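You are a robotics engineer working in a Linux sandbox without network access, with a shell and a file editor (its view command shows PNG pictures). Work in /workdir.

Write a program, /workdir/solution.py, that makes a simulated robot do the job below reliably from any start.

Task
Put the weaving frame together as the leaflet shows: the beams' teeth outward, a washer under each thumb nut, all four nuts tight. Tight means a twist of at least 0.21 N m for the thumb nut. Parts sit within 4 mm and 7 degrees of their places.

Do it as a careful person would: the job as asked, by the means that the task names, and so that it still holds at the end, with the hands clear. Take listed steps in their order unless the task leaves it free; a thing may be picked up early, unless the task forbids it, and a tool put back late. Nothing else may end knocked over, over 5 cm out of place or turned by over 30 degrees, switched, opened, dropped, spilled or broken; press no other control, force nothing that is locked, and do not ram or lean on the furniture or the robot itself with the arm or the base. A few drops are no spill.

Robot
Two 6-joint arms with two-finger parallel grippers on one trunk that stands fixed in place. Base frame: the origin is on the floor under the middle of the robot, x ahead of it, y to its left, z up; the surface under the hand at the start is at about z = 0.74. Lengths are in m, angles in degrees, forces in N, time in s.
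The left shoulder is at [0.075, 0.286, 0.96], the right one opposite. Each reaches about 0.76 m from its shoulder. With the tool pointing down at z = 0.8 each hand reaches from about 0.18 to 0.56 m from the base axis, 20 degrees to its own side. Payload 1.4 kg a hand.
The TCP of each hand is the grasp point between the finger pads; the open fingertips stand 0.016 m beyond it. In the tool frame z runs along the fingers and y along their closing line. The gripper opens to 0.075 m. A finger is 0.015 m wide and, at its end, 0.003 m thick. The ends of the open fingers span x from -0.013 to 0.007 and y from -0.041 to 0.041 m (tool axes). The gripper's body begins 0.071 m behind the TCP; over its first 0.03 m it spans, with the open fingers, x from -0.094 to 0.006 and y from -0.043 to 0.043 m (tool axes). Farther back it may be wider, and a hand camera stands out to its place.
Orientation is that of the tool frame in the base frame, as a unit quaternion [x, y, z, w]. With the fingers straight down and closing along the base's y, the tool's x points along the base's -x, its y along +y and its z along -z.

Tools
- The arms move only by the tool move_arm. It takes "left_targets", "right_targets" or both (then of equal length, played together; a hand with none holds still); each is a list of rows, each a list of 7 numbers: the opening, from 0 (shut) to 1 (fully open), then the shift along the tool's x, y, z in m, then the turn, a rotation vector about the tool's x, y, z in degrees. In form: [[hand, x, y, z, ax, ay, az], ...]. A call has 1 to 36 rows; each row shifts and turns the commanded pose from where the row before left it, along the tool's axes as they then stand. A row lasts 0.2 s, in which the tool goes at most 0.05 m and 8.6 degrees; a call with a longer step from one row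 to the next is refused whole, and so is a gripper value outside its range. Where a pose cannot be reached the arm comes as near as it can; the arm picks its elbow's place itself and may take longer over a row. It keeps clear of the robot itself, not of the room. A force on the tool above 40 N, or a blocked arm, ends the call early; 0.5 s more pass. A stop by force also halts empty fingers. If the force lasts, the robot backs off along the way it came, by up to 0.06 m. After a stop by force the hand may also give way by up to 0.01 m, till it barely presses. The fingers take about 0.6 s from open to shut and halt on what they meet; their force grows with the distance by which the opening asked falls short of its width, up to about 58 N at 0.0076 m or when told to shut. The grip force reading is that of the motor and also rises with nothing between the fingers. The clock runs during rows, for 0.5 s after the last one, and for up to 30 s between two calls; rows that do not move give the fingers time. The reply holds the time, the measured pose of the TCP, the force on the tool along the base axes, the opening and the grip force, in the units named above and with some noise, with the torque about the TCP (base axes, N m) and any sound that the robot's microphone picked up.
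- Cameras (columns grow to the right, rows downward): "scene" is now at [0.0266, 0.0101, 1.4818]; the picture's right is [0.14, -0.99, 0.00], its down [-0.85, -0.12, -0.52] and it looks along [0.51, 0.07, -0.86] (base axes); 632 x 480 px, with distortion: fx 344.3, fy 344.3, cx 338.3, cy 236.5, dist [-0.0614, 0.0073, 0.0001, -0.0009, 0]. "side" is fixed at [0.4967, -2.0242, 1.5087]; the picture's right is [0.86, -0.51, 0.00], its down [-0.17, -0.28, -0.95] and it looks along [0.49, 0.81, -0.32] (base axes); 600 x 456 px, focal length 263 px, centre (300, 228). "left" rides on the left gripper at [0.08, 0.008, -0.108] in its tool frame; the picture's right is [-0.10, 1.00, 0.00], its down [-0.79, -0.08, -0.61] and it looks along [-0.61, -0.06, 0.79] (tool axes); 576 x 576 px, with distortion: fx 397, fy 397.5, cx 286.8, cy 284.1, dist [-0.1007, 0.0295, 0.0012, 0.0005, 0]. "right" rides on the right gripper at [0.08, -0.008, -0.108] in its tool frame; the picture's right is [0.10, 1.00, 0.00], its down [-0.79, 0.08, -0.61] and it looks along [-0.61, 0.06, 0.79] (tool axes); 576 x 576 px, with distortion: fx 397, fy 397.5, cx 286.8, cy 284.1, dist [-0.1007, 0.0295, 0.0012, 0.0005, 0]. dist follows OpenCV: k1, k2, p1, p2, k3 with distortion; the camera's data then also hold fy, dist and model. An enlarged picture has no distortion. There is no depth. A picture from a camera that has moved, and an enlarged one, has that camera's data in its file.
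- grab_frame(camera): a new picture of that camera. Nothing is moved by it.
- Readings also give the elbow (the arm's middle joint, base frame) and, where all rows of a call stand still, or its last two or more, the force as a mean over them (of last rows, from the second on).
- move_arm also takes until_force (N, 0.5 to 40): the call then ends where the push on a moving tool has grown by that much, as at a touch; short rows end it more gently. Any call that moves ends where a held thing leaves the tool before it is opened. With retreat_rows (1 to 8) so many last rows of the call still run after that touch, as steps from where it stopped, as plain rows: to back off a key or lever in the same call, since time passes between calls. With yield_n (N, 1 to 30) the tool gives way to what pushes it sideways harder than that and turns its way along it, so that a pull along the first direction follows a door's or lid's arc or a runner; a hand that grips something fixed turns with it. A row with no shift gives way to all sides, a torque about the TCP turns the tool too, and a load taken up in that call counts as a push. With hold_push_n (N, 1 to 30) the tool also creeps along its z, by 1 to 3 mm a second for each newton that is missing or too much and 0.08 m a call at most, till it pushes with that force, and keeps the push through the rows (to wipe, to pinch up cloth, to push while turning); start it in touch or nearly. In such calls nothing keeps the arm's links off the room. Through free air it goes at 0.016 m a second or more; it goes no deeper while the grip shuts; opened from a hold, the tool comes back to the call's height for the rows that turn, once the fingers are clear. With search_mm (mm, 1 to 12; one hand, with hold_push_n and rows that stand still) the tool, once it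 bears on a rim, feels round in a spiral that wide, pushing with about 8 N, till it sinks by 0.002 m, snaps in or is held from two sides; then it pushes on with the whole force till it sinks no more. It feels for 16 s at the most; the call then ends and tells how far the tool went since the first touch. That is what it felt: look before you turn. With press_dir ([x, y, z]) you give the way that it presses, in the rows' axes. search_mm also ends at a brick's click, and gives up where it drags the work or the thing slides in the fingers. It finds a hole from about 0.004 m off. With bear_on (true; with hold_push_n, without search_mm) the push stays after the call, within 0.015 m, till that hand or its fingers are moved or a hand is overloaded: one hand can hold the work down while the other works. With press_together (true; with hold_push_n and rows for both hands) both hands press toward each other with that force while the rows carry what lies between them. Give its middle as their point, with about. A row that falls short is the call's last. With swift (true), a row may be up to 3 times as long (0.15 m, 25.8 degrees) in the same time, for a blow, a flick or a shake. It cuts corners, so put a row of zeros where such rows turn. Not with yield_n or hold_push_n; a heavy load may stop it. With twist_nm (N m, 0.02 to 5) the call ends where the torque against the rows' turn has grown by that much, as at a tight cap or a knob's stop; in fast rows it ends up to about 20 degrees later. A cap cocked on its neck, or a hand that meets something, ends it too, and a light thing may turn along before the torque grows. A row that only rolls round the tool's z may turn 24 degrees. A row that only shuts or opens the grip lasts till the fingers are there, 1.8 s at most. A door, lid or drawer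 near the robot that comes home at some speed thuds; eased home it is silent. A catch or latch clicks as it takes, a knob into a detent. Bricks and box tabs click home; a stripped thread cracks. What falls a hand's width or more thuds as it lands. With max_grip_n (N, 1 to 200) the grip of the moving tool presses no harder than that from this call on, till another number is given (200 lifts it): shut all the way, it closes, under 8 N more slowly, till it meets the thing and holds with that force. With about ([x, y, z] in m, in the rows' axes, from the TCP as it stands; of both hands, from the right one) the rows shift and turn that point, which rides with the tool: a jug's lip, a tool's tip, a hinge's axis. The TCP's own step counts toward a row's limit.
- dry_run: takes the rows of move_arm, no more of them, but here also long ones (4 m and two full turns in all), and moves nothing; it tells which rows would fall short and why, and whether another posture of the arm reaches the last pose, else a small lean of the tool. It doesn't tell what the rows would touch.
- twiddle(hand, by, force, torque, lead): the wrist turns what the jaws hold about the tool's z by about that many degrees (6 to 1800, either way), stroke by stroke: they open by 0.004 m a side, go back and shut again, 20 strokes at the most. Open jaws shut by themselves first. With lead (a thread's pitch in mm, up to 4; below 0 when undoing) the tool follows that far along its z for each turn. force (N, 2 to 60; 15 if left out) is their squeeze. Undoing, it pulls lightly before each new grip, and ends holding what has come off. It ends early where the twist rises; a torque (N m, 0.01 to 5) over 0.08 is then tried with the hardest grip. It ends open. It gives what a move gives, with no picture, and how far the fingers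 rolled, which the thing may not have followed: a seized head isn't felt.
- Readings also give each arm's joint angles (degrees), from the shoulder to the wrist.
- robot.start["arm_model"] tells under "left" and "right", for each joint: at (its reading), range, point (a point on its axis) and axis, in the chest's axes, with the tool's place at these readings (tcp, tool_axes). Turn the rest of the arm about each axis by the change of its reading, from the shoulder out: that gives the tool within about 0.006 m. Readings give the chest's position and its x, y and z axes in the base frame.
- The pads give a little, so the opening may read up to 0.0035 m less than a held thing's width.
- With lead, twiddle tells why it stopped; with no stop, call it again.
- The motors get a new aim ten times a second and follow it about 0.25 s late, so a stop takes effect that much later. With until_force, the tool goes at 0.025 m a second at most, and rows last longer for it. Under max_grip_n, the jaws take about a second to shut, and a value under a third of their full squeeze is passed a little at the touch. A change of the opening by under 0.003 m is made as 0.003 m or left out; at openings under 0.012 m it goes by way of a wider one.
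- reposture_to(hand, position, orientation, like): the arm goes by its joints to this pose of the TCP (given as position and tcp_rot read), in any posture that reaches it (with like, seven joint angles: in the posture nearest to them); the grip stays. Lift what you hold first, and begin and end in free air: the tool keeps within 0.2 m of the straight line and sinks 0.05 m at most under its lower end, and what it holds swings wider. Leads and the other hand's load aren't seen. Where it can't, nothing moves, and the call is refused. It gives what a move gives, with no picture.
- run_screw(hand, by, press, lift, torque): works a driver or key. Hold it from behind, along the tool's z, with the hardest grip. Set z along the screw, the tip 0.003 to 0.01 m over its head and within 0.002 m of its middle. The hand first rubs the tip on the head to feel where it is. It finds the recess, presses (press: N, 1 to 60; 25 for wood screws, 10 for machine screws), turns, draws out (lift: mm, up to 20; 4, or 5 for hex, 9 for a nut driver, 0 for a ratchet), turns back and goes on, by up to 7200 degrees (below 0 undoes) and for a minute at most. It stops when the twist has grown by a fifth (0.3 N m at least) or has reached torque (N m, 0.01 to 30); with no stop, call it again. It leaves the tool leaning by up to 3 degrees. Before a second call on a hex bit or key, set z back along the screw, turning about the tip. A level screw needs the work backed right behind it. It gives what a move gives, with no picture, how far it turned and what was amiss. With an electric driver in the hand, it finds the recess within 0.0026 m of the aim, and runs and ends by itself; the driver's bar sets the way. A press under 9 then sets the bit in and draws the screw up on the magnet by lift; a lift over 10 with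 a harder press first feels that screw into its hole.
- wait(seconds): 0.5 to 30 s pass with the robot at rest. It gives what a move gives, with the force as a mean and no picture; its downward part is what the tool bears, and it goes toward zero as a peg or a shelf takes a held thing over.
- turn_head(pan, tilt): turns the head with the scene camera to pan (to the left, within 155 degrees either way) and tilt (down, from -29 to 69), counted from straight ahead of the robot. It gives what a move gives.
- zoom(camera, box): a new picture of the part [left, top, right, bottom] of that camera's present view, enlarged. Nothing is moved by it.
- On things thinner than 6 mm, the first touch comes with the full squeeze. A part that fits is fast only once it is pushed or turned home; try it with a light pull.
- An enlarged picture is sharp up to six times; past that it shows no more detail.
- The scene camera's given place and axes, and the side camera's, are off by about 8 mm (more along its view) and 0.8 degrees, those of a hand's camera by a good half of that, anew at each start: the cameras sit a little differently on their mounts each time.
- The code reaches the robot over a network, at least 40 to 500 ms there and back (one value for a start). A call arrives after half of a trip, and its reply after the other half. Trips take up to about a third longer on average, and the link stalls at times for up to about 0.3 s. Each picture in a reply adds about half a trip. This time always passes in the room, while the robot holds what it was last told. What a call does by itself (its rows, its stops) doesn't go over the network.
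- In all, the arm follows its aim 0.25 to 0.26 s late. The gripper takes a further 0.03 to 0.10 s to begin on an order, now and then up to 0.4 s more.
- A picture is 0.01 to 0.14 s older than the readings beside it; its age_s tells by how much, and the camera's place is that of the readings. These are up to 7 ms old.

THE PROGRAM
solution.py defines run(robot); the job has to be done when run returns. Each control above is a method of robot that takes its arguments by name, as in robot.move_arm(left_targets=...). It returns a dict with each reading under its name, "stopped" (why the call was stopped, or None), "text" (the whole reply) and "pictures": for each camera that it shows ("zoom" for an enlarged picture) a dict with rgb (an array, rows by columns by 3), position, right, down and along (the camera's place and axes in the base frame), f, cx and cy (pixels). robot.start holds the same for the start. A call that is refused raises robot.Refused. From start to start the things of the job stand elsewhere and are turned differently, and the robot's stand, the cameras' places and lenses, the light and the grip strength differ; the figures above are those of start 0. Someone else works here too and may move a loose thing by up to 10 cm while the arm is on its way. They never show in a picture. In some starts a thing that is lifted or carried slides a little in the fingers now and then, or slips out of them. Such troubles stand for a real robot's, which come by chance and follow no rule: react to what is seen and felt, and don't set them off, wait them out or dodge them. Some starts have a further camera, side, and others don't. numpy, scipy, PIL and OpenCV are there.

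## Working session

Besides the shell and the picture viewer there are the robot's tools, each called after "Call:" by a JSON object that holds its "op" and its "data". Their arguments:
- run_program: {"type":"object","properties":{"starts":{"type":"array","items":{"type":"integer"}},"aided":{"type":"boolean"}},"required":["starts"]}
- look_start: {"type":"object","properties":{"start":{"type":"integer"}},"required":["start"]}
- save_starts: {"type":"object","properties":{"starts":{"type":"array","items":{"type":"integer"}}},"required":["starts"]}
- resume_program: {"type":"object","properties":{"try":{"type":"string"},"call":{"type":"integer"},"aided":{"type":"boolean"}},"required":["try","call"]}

Start 0 reads:
time_s: 0.0
left_position: [0.2637, 0.0689, 1.0129]
left_tcp_rot: [0.002, 1.0, -0.003, -0.002]
left_contact_force: [0.2, 0.0, -0.7]
left_wrist_torque: [0.01, 0.01, -0.01]
left_opening: 0.075
left_grip_force: 0.0
left_joint angles: [42.9, 15.2, 0.0, 79.9, 84.9, 89.7, 42.7]
left_elbow: [0.125, 0.2391, 1.2151]
right_position: [0.3402, -0.2002, 0.9705]
right_tcp_rot: [-0.001, 1.0, 0.003, 0.001]
right_contact_force: [-0.2, 0.2, 0.5]
right_wrist_torque: [0.01, 0.0, 0.01]
right_opening: 0.075
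right_grip_force: 0.2
right_joint angles: [17.0, 14.6, 0.0, 90.3, 75.0, 89.8, 16.9]
right_elbow: [0.143, -0.275, 1.2161]
chest position: [0.0001, -0.0, 0.96]
chest axes: [[1.0, -0.0002, 0.0], [0.0002, 1.0, 0.0], [0.0, 0.0, 1.0]]
head pan, tilt: [7.9, 59.0]
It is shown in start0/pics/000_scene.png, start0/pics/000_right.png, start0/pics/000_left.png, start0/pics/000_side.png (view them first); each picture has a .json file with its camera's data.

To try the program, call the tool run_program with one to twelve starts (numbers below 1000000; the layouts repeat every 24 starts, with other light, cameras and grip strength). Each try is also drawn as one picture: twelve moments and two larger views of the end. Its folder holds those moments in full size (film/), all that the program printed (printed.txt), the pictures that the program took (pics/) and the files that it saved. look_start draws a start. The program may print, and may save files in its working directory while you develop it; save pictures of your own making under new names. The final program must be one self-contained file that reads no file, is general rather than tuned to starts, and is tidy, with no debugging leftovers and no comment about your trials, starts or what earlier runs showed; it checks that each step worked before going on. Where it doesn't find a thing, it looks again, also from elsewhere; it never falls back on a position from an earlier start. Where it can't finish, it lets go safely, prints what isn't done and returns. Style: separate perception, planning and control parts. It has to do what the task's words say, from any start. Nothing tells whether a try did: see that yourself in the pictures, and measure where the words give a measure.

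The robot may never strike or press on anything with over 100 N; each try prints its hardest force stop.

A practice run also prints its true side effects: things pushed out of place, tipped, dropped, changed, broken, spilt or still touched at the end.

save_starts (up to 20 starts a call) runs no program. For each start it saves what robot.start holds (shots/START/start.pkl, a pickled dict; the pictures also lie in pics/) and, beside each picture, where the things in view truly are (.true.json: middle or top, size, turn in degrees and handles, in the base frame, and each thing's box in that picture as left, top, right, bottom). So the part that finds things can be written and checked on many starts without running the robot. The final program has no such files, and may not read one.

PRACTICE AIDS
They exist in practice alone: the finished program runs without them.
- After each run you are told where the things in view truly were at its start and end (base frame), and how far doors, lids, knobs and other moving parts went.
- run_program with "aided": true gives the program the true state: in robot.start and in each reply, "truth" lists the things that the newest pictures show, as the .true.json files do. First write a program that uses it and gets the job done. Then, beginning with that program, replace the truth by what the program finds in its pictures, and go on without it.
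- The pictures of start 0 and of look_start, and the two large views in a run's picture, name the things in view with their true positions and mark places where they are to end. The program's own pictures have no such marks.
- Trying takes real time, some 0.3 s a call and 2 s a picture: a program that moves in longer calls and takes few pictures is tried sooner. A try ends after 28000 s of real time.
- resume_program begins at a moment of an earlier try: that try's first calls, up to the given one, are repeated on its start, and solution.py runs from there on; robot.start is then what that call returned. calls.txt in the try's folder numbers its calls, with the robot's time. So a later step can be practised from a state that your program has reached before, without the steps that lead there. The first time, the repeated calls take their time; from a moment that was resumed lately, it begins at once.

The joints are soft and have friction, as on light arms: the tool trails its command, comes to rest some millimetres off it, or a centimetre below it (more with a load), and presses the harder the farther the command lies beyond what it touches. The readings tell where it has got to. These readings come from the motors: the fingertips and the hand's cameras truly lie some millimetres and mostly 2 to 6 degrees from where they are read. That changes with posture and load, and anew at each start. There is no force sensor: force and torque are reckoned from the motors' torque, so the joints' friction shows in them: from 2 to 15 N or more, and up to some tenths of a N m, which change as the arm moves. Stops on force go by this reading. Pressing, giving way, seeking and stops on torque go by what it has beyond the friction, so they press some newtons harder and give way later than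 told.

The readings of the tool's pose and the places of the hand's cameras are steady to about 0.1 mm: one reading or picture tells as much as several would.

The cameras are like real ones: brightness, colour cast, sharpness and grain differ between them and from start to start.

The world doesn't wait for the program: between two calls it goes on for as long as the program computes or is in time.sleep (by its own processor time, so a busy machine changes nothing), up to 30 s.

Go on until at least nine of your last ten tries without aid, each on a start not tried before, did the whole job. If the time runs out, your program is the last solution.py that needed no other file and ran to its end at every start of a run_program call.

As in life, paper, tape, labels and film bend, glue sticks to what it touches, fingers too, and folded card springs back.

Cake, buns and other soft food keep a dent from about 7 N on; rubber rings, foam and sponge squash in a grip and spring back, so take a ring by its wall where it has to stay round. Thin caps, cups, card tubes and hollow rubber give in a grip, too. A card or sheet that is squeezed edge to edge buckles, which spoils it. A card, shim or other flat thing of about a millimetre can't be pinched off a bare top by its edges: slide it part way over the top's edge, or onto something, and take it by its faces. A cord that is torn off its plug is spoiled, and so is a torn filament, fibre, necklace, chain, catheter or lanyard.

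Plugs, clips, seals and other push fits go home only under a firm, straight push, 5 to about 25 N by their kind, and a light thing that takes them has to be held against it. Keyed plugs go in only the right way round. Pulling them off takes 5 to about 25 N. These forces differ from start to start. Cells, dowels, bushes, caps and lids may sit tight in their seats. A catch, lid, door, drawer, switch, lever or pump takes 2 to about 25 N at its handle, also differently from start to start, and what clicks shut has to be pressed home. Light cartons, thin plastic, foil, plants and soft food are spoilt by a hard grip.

```bash
cd /workdir; ls -laR . | head -60; for f in start0/pics/*.json; do echo $f; cat $f; echo; done; nproc; free -g; python3 -V
```

```text
.:
total 16
drwxr-xr-x  4 agent agent 4096 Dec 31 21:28 .
drwxr-xr-x 22 root  root  4096 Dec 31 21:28 ..
drwxr-xr-x  2 agent agent 4096 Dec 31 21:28 pics
drwxr-xr-x  3 agent agent 4096 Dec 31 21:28 start0

./pics:
total 8
drwxr-xr-x 2 agent agent 4096 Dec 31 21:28 .
drwxr-xr-x 4 agent agent 4096 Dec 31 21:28 ..

./start0:
total 12
drwxr-xr-x 3 agent agent 4096 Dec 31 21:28 .
drwxr-xr-x 4 agent agent 4096 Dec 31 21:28 ..
drwxr-xr-x 2 agent agent 4096 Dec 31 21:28 pics

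./start0/pics:
total 1756
drwxr-xr-x 2 agent agent   4096 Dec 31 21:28 .
drwxr-xr-x 3 agent agent   4096 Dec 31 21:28 ..
-rw-r--r-- 1 agent agent    277 Jan  1  1970 000_left.json
-rw-r--r-- 1 agent agent 489444 Jan  1  1970 000_left.png
-rw-r--r-- 1 agent agent    275 Jan  1  1970 000_right.json
-rw-r--r-- 1 agent agent 409566 Jan  1  1970 000_right.png
-rw-r--r-- 1 agent agent    277 Jan  1  1970 000_scene.json
-rw-r--r-- 1 agent agent 417817 Jan  1  1970 000_scene.png
-rw-r--r-- 1 agent agent    199 Jan  1  1970 000_side.json
-rw-r--r-- 1 agent agent 448622 Jan  1  1970 000_side.png
start0/pics/000_left.json
{"position": [0.1844, 0.0764, 1.1214], "right": [0.1012, 0.9949, -0.0044], "down": [0.7878, -0.0775, 0.611], "along": [0.6076, -0.0653, -0.7916], "f": 397.0, "cx": 286.8, "cy": 284.1, "fy": 397.5, "dist": [-0.1007, 0.0295, 0.0012, 0.0005, 0], "model": "radial", "age_s": 0.043}
start0/pics/000_right.json
{"position": [0.2593, -0.2087, 1.0783], "right": [-0.0999, 0.995, 0.005], "down": [0.7854, 0.0757, 0.6143], "along": [0.6108, 0.0653, -0.7891], "f": 397.0, "cx": 286.8, "cy": 284.1, "fy": 397.5, "dist": [-0.1007, 0.0295, 0.0012, 0.0005, 0], "model": "radial", "age_s": 0.046}
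start0/pics/000_scene.json
{"position": [0.0266, 0.0101, 1.4818], "right": [0.1375, -0.9905, 0.0], "down": [-0.8486, -0.1178, -0.5157], "along": [0.5108, 0.0709, -0.8568], "f": 344.3, "cx": 338.3, "cy": 236.5, "fy": 344.3, "dist": [-0.0614, 0.0073, 0.0001, -0.0009, 0], "model": "radial", "age_s": 0.031}
start0/pics/000_side.json
{"position": [0.4967, -2.0242, 1.5087], "right": [0.8577, -0.5141, 0.0], "down": [-0.1663, -0.2775, -0.9462], "along": [0.4865, 0.8116, -0.3235], "f": 262.8, "cx": 300.0, "cy": 228.0, "age_s": 0.029}
2
               total        used        free      shared  buff/cache   available
Mem:               3           0           3           0           0           3
Swap:              0           0           0
Python 3.13.15
```

View /workdir/start0/pics/000_scene.png

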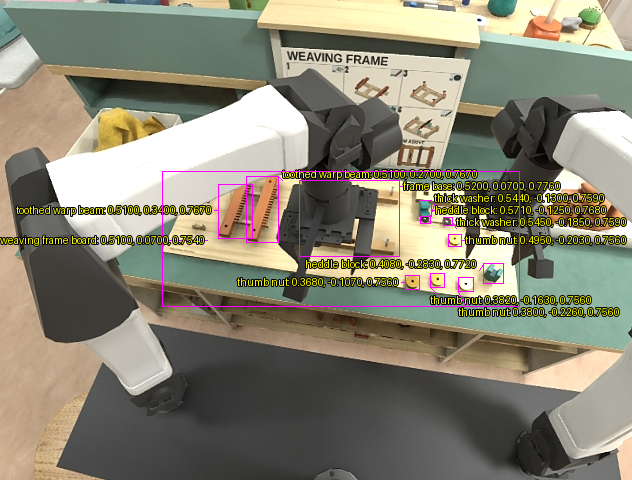

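View /workdir/start0/pics/000_right.png

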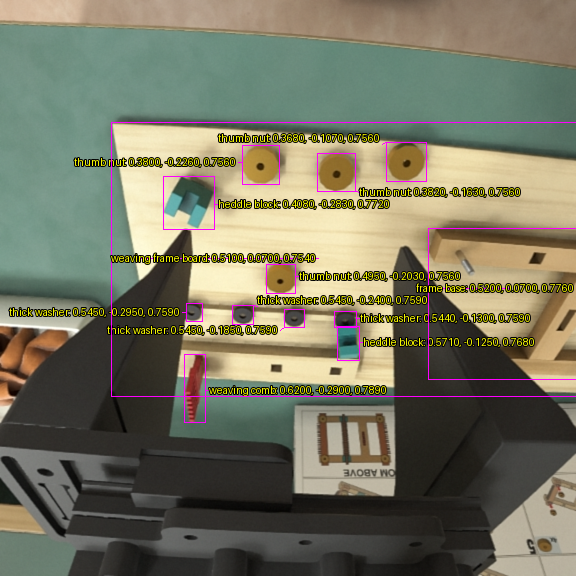

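View /workdir/start0/pics/000_left.png

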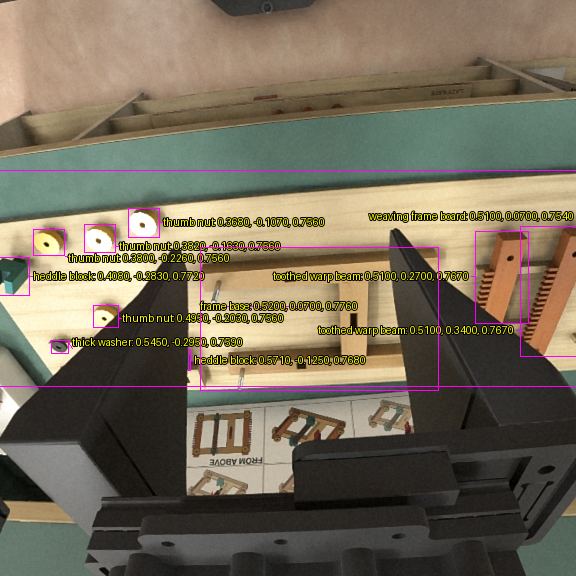

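View /workdir/start0/pics/000_side.png

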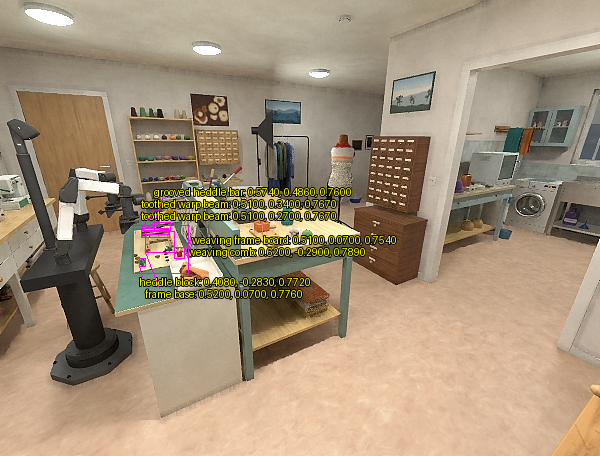

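Call:
{"op": "save_starts", "data": {"starts": [0,1,2,3,4,5,6,7,8,9,10,11]}}

```text
shots/0: start.pkl, pics/000_scene.true.json, pics/000_right.true.json, pics/000_left.true.json, pics/000_side.true.json
shots/1: start.pkl, pics/000_scene.true.json, pics/000_right.true.json, pics/000_left.true.json, pics/000_side.true.json
shots/2: start.pkl, pics/000_scene.true.json, pics/000_right.true.json, pics/000_left.true.json, pics/000_side.true.json
shots/3: start.pkl, pics/000_scene.true.json, pics/000_right.true.json, pics/000_left.true.json, pics/000_side.true.json
shots/4: start.pkl, pics/000_scene.true.json, pics/000_right.true.json, pics/000_left.true.json, pics/000_side.true.json
shots/5: start.pkl, pics/000_scene.true.json, pics/000_right.true.json, pics/000_left.true.json, pics/000_side.true.json
shots/6: start.pkl, pics/000_scene.true.json, pics/000_right.true.json, pics/000_left.true.json, pics/000_side.true.json
shots/7: start.pkl, pics/000_scene.true.json, pics/000_right.true.json, pics/000_left.true.json, pics/000_side.true.json
shots/8: start.pkl, pics/000_scene.true.json, pics/000_right.true.json, pics/000_left.true.json, pics/000_side.true.json
shots/9: start.pkl, pics/000_scene.true.json, pics/000_right.true.json, pics/000_left.true.json, pics/000_side.true.json
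shots/10: start.pkl, pics/000_scene.true.json, pics/000_right.true.json, pics/000_left.true.json, pics/000_side.true.json
shots/11: start.pkl, pics/000_scene.true.json, pics/000_right.true.json, pics/000_left.true.json, pics/000_side.true.json
```

```bash
cd /workdir; cat > solution.py <<'EOF'
import numpy as np
from PIL import Image
def run(robot):
    s = robot.start
    print({k:v for k,v in s.items() if k not in ('pictures',)})
    print(dir(robot))
    r = robot.move_arm(left_targets=[[1,0,0.04,0,0,0,0]]*7, right_targets=[[1,0,-0.02,0,0,0,0]]*7)
    print(r['text'])
    print({k:v for k,v in r.items() if k not in ('pictures','text')})
    print({k:{a:b for a,b in v.items() if a!='rgb'} for k,v in r['pictures'].items()})
    r = robot.grab_frame(camera='scene')
    print(r['text'])
    r = robot.zoom(camera='scene', box=[270,35,480,195])
    print(r['text'])
    print({k:{a:(b if a!='rgb' else b.shape) for a,b in v.items()} for k,v in r['pictures'].items()})
    for b in ([275,55,380,125],[370,55,475,125],[275,100,380,180],[370,100,475,180],[150,160,310,280],[290,160,420,280],[400,170,530,300]):
        r = robot.zoom(camera='scene', box=b)
EOF
```

```text
(no output)
```

Call:
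{"op": "run_program", "data": {"starts": [0], "aided": true}}

```text
start 0: the program ran to its end; ended at 3 s after 10 calls; force stops 0; side effects: none; picture: runs/002_start0/film.png
truly, at the start (base frame, m): toothed warp beam middle [0.51, 0.27, 0.767], turned -90.0 degrees; heddle block middle [0.571, -0.125, 0.768], turned 12.0 degrees; toothed warp beam middle [0.51, 0.34, 0.767], turned -90.0 degrees; heddle block middle [0.408, -0.283, 0.772], turned -116.0 degrees; grooved heddle bar middle [0.574, 0.486, 0.76], turned 134.0 degrees; weaving comb middle [0.62, -0.29, 0.789], turned -90.0 degrees; thick washer middle [0.544, -0.13, 0.759], turned -89.0 degrees; thick washer middle [0.545, -0.185, 0.759], turned -90.0 degrees; thick washer middle [0.545, -0.24, 0.759], turned -90.0 degrees; thick washer middle [0.545, -0.295, 0.759], turned -90.0 degrees; thumb nut middle [0.382, -0.163, 0.756], turned -147.0 degrees; thumb nut middle [0.368, -0.107, 0.756], turned -162.0 degrees; thumb nut middle [0.495, -0.203, 0.756], turned -163.0 degrees; thumb nut middle [0.38, -0.226, 0.756], turned -12.0 degrees; frame base middle [0.52, 0.07, 0.776], turned -90.0 degrees; weaving frame board middle [0.51, 0.07, 0.754], turned -90.0 degrees
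truly, at the end (base frame, m): toothed warp beam middle [0.51, 0.27, 0.767], turned -90.0 degrees; heddle block middle [0.571, -0.125, 0.768], turned 12.0 degrees; toothed warp beam middle [0.51, 0.34, 0.767], turned -90.0 degrees; heddle block middle [0.408, -0.283, 0.772], turned -116.0 degrees; grooved heddle bar middle [0.574, 0.486, 0.76], turned 134.0 degrees; weaving comb middle [0.62, -0.29, 0.789], turned -90.0 degrees; thick washer middle [0.544, -0.13, 0.759], turned -89.0 degrees; thick washer middle [0.545, -0.185, 0.759], turned -90.0 degrees; thick washer middle [0.545, -0.24, 0.759], turned -90.0 degrees; thick washer middle [0.545, -0.295, 0.759], turned -90.0 degrees; thumb nut middle [0.382, -0.163, 0.756], turned -147.0 degrees; thumb nut middle [0.368, -0.107, 0.756], turned -162.0 degrees; thumb nut middle [0.495, -0.203, 0.756], turned -163.0 degrees; thumb nut middle [0.38, -0.226, 0.756], turned -12.0 degrees; frame base middle [0.52, 0.07, 0.776], turned -90.0 degrees
], 'chest position': [0.0001, -0.0, 0.96], 'chest axes': [[1.0, 0.0, 0.0], [0.0, 1.0, 0.0], [0.0, 0.0, 1.0]], 'head pan, tilt': [7.9, 59.0], 'truth': [{'name': 'toothed warp beam', 'centre': [0.51, 0.27, 0.767], 'size': [0.036, 0.196, 0.016], 'yaw': -90.0, 'tilt': 0, 'foot_top_z': [0.759, 0.775]}, {'name': 'heddle block', 'centre': [0.571, -0.125, 0.768], 'size': [0.03, 0.02, 0.046], 'yaw': 12.0, 'tilt': 55, 'foot_top_z': [0.742, 0.793]}, {'name': 'toothed warp beam', 'centre': [0.51, 0.34, 0.767], 'size': [0.036, 0.196, 0.016], 'yaw': -90.0, 'tilt': 0, 'foot_top_z': [0.759, 0.775]}, {'name': 'heddle block', 'centre': [0.408, -0.283, 0.772], 'size': [0.03, 0.02, 0.046], 'yaw': -116.0, 'tilt': 0, 'foot_top_z': [0.749, 0.795]}, {'name': 'grooved heddle bar', 'centre': [0.574, 0.486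, 0.76], 'size': [0.022, 0.19, 0.022], 'yaw': 134.0, 'tilt': 11, 'foot_top_z': [0.747, 0.773]}, {'name': 'weaving comb', 'centre': [0.62, -0.29, 0.789], 'size': [0.008, 0.052, 0.074], 'yaw': -90.0, 'tilt': 0, 'foot_top_z': [0.752, 0.826]}, {'name': 'thick washer', 'centre': [0.544, -0.13, 0.759], 'size': [0.022, 0.022, 0.004], 'yaw': -89.0, 'tilt': 0, 'foot_top_z': [0.757, 0.761]}, {'name': 'thick washer', 'centre': [0.545, -0.185, 0.759], 'size': [0.022, 0.022, 0.004], 'yaw': -90.0, 'tilt': 0, 'foot_top_z': [0.757, 0.761]}, {'name': 'thick washer', 'centre': [0.545, -0.24, 0.759], 'size': [0.022, 0.022, 0.004], 'yaw': -90.0, 'tilt': 0, 'foot_top_z': [0.757, 0.761]}, {'name': 'thick washer', 'centre': [0.545, -0.295, 0.759], 'size': [0.022, 0.022, 0.004], 'yaw': -90.0, 'tilt': 0, 'foot_top_z': [0.757, 0.761]}, {'name': 'thumb nut', 'centre': [0.382, -0.163, 0.756], 'size': [0.03, 0.03, 0.014], 'yaw': -147.0, 'tilt': 0, 'foot_top_z': [0.749, 0.763]}, {'name': 'thumb nut', 'centre': [0.368, -0.107, 0.756], 'size': [0.03, 0.03, 0.014], 'yaw': -162.0, 'tilt': 0, 'foot_top_z': [0.749, 0.763]}, {'name': 'thumb nut', 'centre': [0.495, -0.203, 0.756], 'size': [0.03, 0.03, 0.014], 'yaw': -163.0, 'tilt': 0, 'foot_top_z': [0.749, 0.763]}, {'name': 'thumb nut', 'centre': [0.38, -0.226, 0.756], 'size': [0.03, 0.03, 0.014], 'yaw': -12.0, 'tilt': 0, 'foot_top_z': [0.749, 0.763]}]}
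{}
taken
2.87 times; it has an f, cx and cy of its own
{'zoom': {'position': array([0.0266, 0.0101, 1.4818]), 'right': array([ 0.1377, -0.9905,  0.    ]), 'down': array([-0.8486, -0.118 , -0.5157]), 'along': array([ 0.5108,  0.071 , -0.8568]), 'f': 989.3, 'cx': 205.6, 'cy': 598.2, 'age_s': 0.051, 'rgb': (479, 632, 3)}}
```

```bash
cd /workdir; ls -R runs | head -60; cat runs/002_start0/printed.txt | cut -c1-6000; cat runs/002_start0/calls.txt
```

```text
runs:
002_start0

runs/002_start0:
calls.txt
film
film.png
pics
printed.txt
solution.py

runs/002_start0/film:
00_0s.png
01_0s.png
02_0s.png
03_2s.png
04_2s.png
05_2s.png
06_2s.png
07_2s.png
08_2s.png
09_3s.png
10_3s.png
11_3s.png

runs/002_start0/pics:
000_left.json
000_left.png
000_right.json
000_right.png
000_scene.json
000_scene.png
000_side.json
000_side.png
002_scene.json
002_scene.png
003_zoom.json
003_zoom.png
004_zoom.json
004_zoom.png
005_zoom.json
005_zoom.png
006_zoom.json
006_zoom.png
007_zoom.json
007_zoom.png
008_zoom.json
008_zoom.png
009_zoom.json
009_zoom.png
010_zoom.json
010_zoom.png
{'stopped': None, 'text': 'time_s: 0.0\nleft_position: [0.2637, 0.0689, 1.0129]\nleft_tcp_rot: [0.002, 1.0, -0.003, -0.002]\nleft_contact_force: [0.2, 0.0, -0.7]\nleft_wrist_torque: [0.01, 0.01, -0.01]\nleft_opening: 0.075\nleft_grip_force: 0.0\nleft_joint angles: [42.9, 15.2, 0.0, 79.9, 84.9, 89.7, 42.7]\nleft_elbow: [0.125, 0.2391, 1.2151]\nright_position: [0.3402, -0.2002, 0.9705]\nright_tcp_rot: [-0.001, 1.0, 0.003, 0.001]\nright_contact_force: [-0.2, 0.2, 0.5]\nright_wrist_torque: [0.01, 0.0, 0.01]\nright_opening: 0.075\nright_grip_force: 0.2\nright_joint angles: [17.0, 14.6, 0.0, 90.3, 75.0, 89.8, 16.9]\nright_elbow: [0.143, -0.275, 1.2161]\nchest position: [0.0001, -0.0, 0.96]\nchest axes: [[1.0, -0.0002, 0.0], [0.0002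, 1.0, 0.0], [0.0, 0.0, 1.0]]\nhead pan, tilt: [7.9, 59.0]', 'time_s': 0.0, 'left_position': [0.2637, 0.0689, 1.0129], 'left_tcp_rot': [0.002, 1.0, -0.003, -0.002], 'left_contact_force': [0.2, 0.0, -0.7], 'left_wrist_torque': [0.01, 0.01, -0.01], 'left_opening': 0.075, 'left_grip_force': 0.0, 'left_joint angles': [42.9, 15.2, 0.0, 79.9, 84.9, 89.7, 42.7], 'left_elbow': [0.125, 0.2391, 1.2151], 'right_position': [0.3402, -0.2002, 0.9705], 'right_tcp_rot': [-0.001, 1.0, 0.003, 0.001], 'right_contact_force': [-0.2, 0.2, 0.5], 'right_wrist_torque': [0.01, 0.0, 0.01], 'right_opening': 0.075, 'right_grip_force': 0.2, 'right_joint angles': [17.0, 14.6, 0.0, 90.3, 75.0, 89.8, 16.9], 'right_elbow': [0.143, -0.275, 1.2161], 'chest position': [0.0001, -0.0, 0.96], 'chest axes': [[1.0, -0.0002, 0.0], [0.0002, 1.0, 0.0], [0.0, 0.0, 1.0]], 'head pan, tilt': [7.9, 59.0], 'truth': [{'name': 'toothed warp beam', 'centre': [0.51, 0.27, 0.767], 'size': [0.036, 0.196, 0.016], 'yaw': -90.0, 'tilt': 0, 'foot_top_z': [0.759, 0.775]}, {'name': 'heddle block', 'centre': [0.571, -0.125, 0.768], 'size': [0.03, 0.02, 0.046], 'yaw': 12.0, 'tilt': 55, 'foot_top_z': [0.742, 0.793]}, {'name': 'toothed warp beam', 'centre': [0.51, 0.34, 0.767], 'size': [0.036, 0.196, 0.016], 'yaw': -90.0, 'tilt': 0, 'foot_top_z': [0.759, 0.775]}, {'name': 'heddle block', 'centre': [0.408, -0.283, 0.772], 'size': [0.03, 0.02, 0.046], 'yaw': -116.0, 'tilt': 0, 'foot_top_z': [0.749, 0.795]}, {'name': 'grooved heddle bar', 'centre': [0.574, 0.486, 0.76], 'size': [0.022, 0.19, 0.022], 'yaw': 134.0, 'tilt': 11, 'foot_top_z': [0.747, 0.773]}, {'name': 'weaving comb', 'centre': [0.62, -0.29, 0.789], 'size': [0.008, 0.052, 0.074], 'yaw': -90.0, 'tilt': 0, 'foot_top_z': [0.752, 0.826]}, {'name': 'thick washer', 'centre': [0.544,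 -0.13, 0.759], 'size': [0.022, 0.022, 0.004], 'yaw': -89.0, 'tilt': 0, 'foot_top_z': [0.757, 0.761]}, {'name': 'thick washer', 'centre': [0.545, -0.185, 0.759], 'size': [0.022, 0.022, 0.004], 'yaw': -90.0, 'tilt': 0, 'foot_top_z': [0.757, 0.761]}, {'name': 'thick washer', 'centre': [0.545, -0.24, 0.759], 'size': [0.022, 0.022, 0.004], 'yaw': -90.0, 'tilt': 0, 'foot_top_z': [0.757, 0.761]}, {'name': 'thick washer', 'centre': [0.545, -0.295, 0.759], 'size': [0.022, 0.022, 0.004], 'yaw': -90.0, 'tilt': 0, 'foot_top_z': [0.757, 0.761]}, {'name': 'thumb nut', 'centre': [0.382, -0.163, 0.756], 'size': [0.03, 0.03, 0.014], 'yaw': -147.0, 'tilt': 0, 'foot_top_z': [0.749, 0.763]}, {'name': 'thumb nut', 'centre': [0.368, -0.107, 0.756], 'size': [0.03, 0.03, 0.014], 'yaw': -162.0, 'tilt': 0, 'foot_top_z': [0.749, 0.763]}, {'name': 'thumb nut', 'centre': [0.495, -0.203, 0.756], 'size': [0.03, 0.03, 0.014], 'yaw': -163.0, 'tilt': 0, 'foot_top_z': [0.749, 0.763]}, {'name': 'thumb nut', 'centre': [0.38, -0.226, 0.756], 'size': [0.03, 0.03, 0.014], 'yaw': -12.0, 'tilt': 0, 'foot_top_z': [0.749, 0.763]}, {'name': 'frame base', 'centre': [0.52, 0.07, 0.776], 'size': [0.26, 0.176, 0.054], 'yaw': -90.0, 'tilt': 0, 'foot_top_z': [0.749, 0.803]}, {'name': 'weaving frame board', 'centre': [0.51, 0.07, 0.754], 'size': [0.84, 0.31, 0.028], 'yaw': -90.0, 'tilt': 0, 'foot_top_z': [0.74, 0.768]}], 'arm_model': {'left': {'at': [42.87, 15.17, 0.0, 79.89, 84.87, 89.69, 42.68], 'range': [[-148.0, 173.0], [-88.0, 118.0], [0.0, 0.0], [2.0, 175.0], [-88.0, 88.0], [2.0, 178.0], [-118.0, 118.0]], 'point': [[0.06, 0.3, -0.0409], [0.0746, 0.2864, 0.0], [0.0746, 0.2864, 0.0], [0.1253, 0.2394, 0.2548], [0.308, 0.0697, 0.2929], [0.337, 0.0428, 0.219], [0.308, 0.0695, 0.1836]], 'axis': [[0.0, 0.0, -1.0], [0.6804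, 0.7328, 0.0], [0.0, 0.0, 0.0], [0.6804, 0.7328, 0.0], [0.6804, 0.7328, 0.0], [0.7328, -0.6804, 0.0012], [0.0028, 0.0048, 1.0]], 'slides': [False, False, False, False, False, False, False], 'tcp': [0.2636, 0.069, 0.0528], 'tool_axes': [[-1.0, 0.0034, 0.0028], [0.0034, 1.0, -0.0048], [-0.0028, -0.0048, -1.0]]}, 'right': {'at': [17.01, 14.56, 0.0, 90.27, 75.04, 89.76, 16.86], 'range': [[-148.0, 173.0], [-88.0, 118.0], [0.0, 0.0], [2.0, 175.0], [-88.0, 88.0], [2.0, 178.0], [-118.0, 118.0]], 'point': [[0.06, -0.3, -0.0409], [0.0791, -0.2941, 0.0], [0.0791, -0.2941, 0.0], [0.1426, -0.2747, 0.2555], [0.3837, -0.2009, 0.2508], [0.4217, -0.1893, 0.1769], [0.3839, -0.2007, 0.1415]], 'axis': [[0.0, 0.0, 1.0], [-0.2926, 0.9562, 0.0], [0.0, 0.0, 0.0], [-0.2926, 0.9562, 0.0], [-0.2926, 0.9562, 0.0], [-0.9562, -0.2926, -0.0023], [0.001, 0.0047, -1.0]], 'slides': [False, False, False, False, False, False, False], 'tcp': [0.3401, -0.2002, 0.0105], 'tool_axes': [[-1.0, -0.0027, -0.001], [-0.0028, 1.0, 0.0047], [0.001, 0.0047, -1.0]]}}}
['Refused', '__class__', '__copy__', '__deepcopy__', '__delattr__', '__dict__', '__dir__', '__doc__', '__eq__', '__firstlineno__', '__format__', '__ge__', '__getattr__', '__getattribute__', '__getstate__', '__gt__', '__hash__', '__init__', '__init_subclass__', '__le__', '__lt__', '__module__', '__ne__', '__new__', '__reduce__', '__reduce_ex__', '__repr__', '__setattr__', '__sizeof__', '__static_attributes__', '__str__', '__subclasshook__', '__weakref__', '_answer', '_n', 'start']
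time_s: 2.0
left_position: [0.2645, 0.3472, 1.0127]
left_tcp_rot: [0.0, 1.0, 0.002, -0.001]
left_contact_force: [-0.2, 0.0, -0.3]
left_wrist_torque: [0.02, 0.0, 0.04]
left_opening: 0.075
left_grip_force: 0.0
left_joint angles: [-10.6, -3.7, 0.0, 100.8, 83.0, 90.2, -10.7]
left_elbow: [0.063, 0.3008, 1.2232]
right_position: [0.3406, -0.3421, 0.9694]
right_tcp_rot: [0.0, 1.0, -0.001, 0.001]
right_contact_force: [-2.0, 1.2, -0.2]
right_wrist_torque: [-0.03, 0.01, 0.02]
right_opening: 0.075
right_grip_force: 0.1
right_joint angles: [-7.3, 12.0, 0.0, 93.8, 74.2, 90.1, -7.4]
right_elbow: [0.1341, -0.3101, 1.2178]
left joints allow a turn about the tool's z of: [110.0, -140.0]
right joints allow a turn about the tool's z of: [130.0, -110.0]
chest position: [0.0001, -0.0, 0.96]
chest axes: [[1.0, 0.0, 0.0], [0.0, 1.0, 0.0], [0.0, 0.0, 1.0]]
head pan, tilt: [7.9, 59.0]
{'stopped': None, 'time_s': 2.0, 'left_position': [0.2645, 0.3472, 1.0127], 'left_tcp_rot': [0.0, 1.0, 0.002, -0.001], 'left_contact_force': [-0.2, 0.0, -0.3], 'left_wrist_torque': [0.02, 0.0, 0.04], 'left_opening': 0.075, 'left_grip_force': 0.0, 'left_joint angles': [-10.6, -3.7, 0.0, 100.8, 83.0, 90.2, -10.7], 'left_elbow': [0.063, 0.3008, 1.2232], 'right_position': [0.3406, -0.3421, 0.9694], 'right_tcp_rot': [0.0, 1.0, -0.001, 0.001], 'right_contact_force': [-2.0, 1.2, -0.2], 'right_wrist_torque': [-0.03, 0.01, 0.02], 'right_opening': 0.075, 'right_grip_force': 0.1, 'right_joint angles': [-7.3, 12.0, 0.0, 93.8, 74.2, 90.1, -7.4], 'right_elbow': [0.1341, -0.3101, 1.2178], "left joints allow a turn about the tool's z of": [110.0, -140.0], "right joints allow a turn about the tool's z of": [130.0, -110.0], 'chest position': [0.0001, -0.0, 0.96], 'chest axes': [[1.0, 0.0, 0.0], [0.0, 1.0, 0.0], [0.0, 0.0, 1.0]], 'head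 pan, tilt': [7.9, 59.0], 'truth': [{'name': 'toothed warp beam', 'centre': [0.51, 0.27, 0.767], 'size': [0.036, 0.196, 0.016], 'yaw': -90.0, 'tilt': 0, 'foot_top_z': [0.759, 0.775]}, {'name': 'heddle block', 'centre': [0.571, -0.125, 0.768], 'size': [0.03, 0.02, 0.046], 'yaw': 12.0, 'tilt': 55, 'foot_top_z': [0.742, 0.793]}, {'name': 'toothed warp beam', 'centre': [0.51, 0.34, 0.767], 'size': [0.036, 0.196, 0.016], 'yaw': -90.0, 'tilt': 0, 'foot_top_z': [0.759, 0.775]}, {'name': 'heddle block', 'centre': [0.408, -0.283, 0.772], 'size': [0.03, 0.02, 0.046], 'yaw': -116.0, 'tilt': 0, 'foot_top_z': [0.749, 0.795]}, {'name': 'grooved heddle bar', 'centre': [0.574, 0.486, 0.76], 'size': [0.022, 0.19, 0.022], 'yaw': 134.0, 'tilt': 11, 'foot_top_z': [0.747, 0.773]}, {'name': 'weaving comb', 'centre': [0.62, -0.29, 0.789], 'size': [0.008, 0.052, 0.074], 'yaw': -90.0, 'tilt': 0, 'foot_top_z': [0.752, 0.826]}, {'name': 'thick washer', 'centre': [0.544, -0.13, 0.759], 'size': [0.022, 0.022, 0.004], 'yaw': -89.0, 'tilt': 0, 'foot_top_z': [0.757, 0.761]}, {'name': 'thick washer', 'centre': [0.545, -0.185, 0.759], 'size': [0.022, 0.022, 0.004], 'yaw': -90.0, 'tilt': 0, 'foot_top_z': [0.757, 0.761]}, {'name': 'thick washer', 'centre': [0.545, -0.24, 0.759], 'size': [0.022, 0.022, 0.004], 'yaw': -90.0, 'tilt': 0, 'foot_top_z': [0.757, 0.761]}, {'name': 'thick washer', 'centre': [0.545, -0.295, 0.759], 'size': [0.022, 0.022, 0.004], 'yaw': -90.0, 'tilt': 0, 'foot_top_z': [0.757, 0.761]}, {'name': 'thumb nut', 'centre': [0.382, -0.163, 0.756], 'size': [0.03, 0.03, 0.014], 'yaw': -147.0, 'tilt': 0, 'foot_top_z': [0.749, 0.763]}, {'name': 'thumb nut', 'centre': [0.368, -0.107, 0.756], 'size': [0.03, 0.03, 0.014], 'yaw': -162.0, 'tilt': 0, 'foot_top_z': [0.749, 0.763]}, {'name': 'thumb nut',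 'centre': [0.495, -0.203, 0.756], 'size': [0.03, 0.03, 0.014], 'yaw': -163.0, 'tilt': 0, 'foot_top_z': [0.749, 0.763]}, {'name': 'thumb nut', 'centre': [0.38, -0.226, 0.756], 'size': [0.03, 0.03, 0.014], 'yaw': -12.0, 'tilt': 0, 'foot_top_z': [0.749, 0.763]}]}
{}
taken
2.87 times; it has an f, cx and cy of its own
{'zoom': {'position': array([0.0266, 0.0101, 1.4818]), 'right': array([ 0.1377, -0.9905,  0.    ]), 'down': array([-0.8486, -0.118 , -0.5157]), 'along': array([ 0.5108,  0.071 , -0.8568]), 'f': 989.3, 'cx': 205.6, 'cy': 598.2, 'age_s': 0.051, 'rgb': (479, 632, 3)}}
1 2.0 s move_arm
2 2.1 s grab_frame
3 2.3 s zoom
4 2.4 s zoom
5 2.5 s zoom
6 2.7 s zoom
7 2.8 s zoom
8 3.0 s zoom
9 3.1 s zoom
10 3.2 s zoom
```

View /workdir/runs/002_start0/film.png

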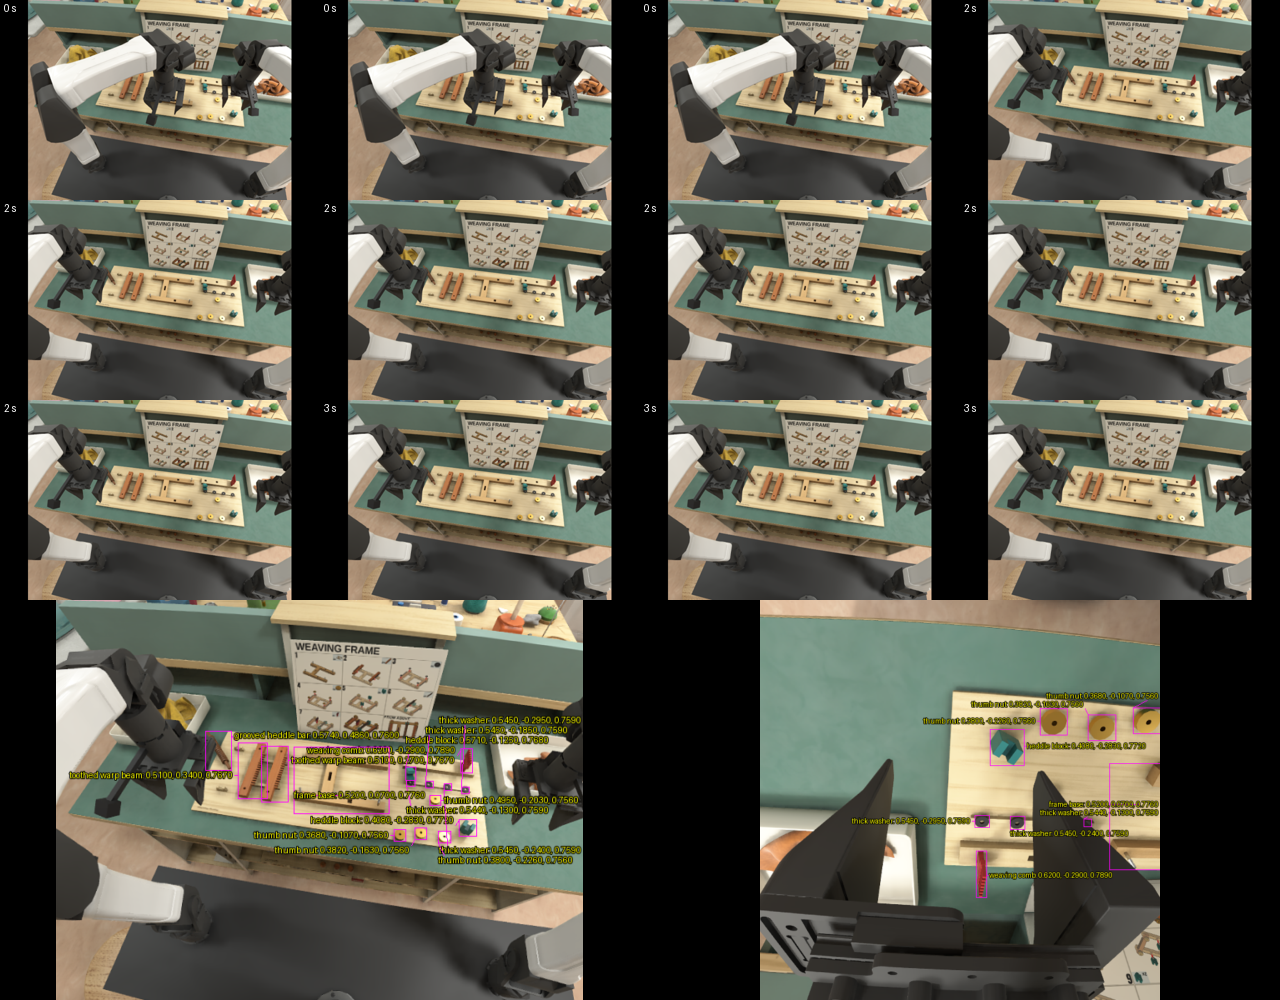

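View /workdir/runs/002_start0/pics/003_zoom.png

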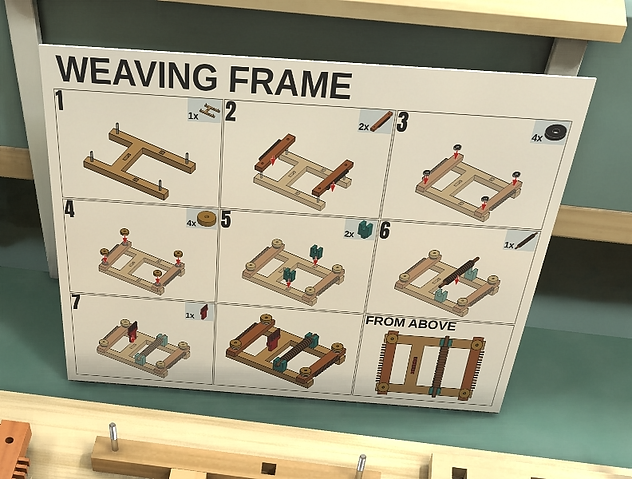

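```bash
cd /workdir; python3 -c "
from PIL import Image
ims=[Image.open(f'runs/002_start0/pics/{i:03d}_zoom.png') for i in range(4,11)]
print([i.size for i in ims])
W=Image.new('RGB',(1264,960))
for k in range(4): W.paste(ims[k],((k%2)*632,(k//2)*480))
W.save('pics/leaf.png')
W=Image.new('RGB',(1264,960))
for k in range(3): W.paste(ims[4+k],((k%2)*632,(k//2)*480))
W.save('pics/parts.png')
"
```

```text
[(632, 479), (632, 479), (632, 479), (632, 479), (632, 479), (632, 479), (632, 479)]
```

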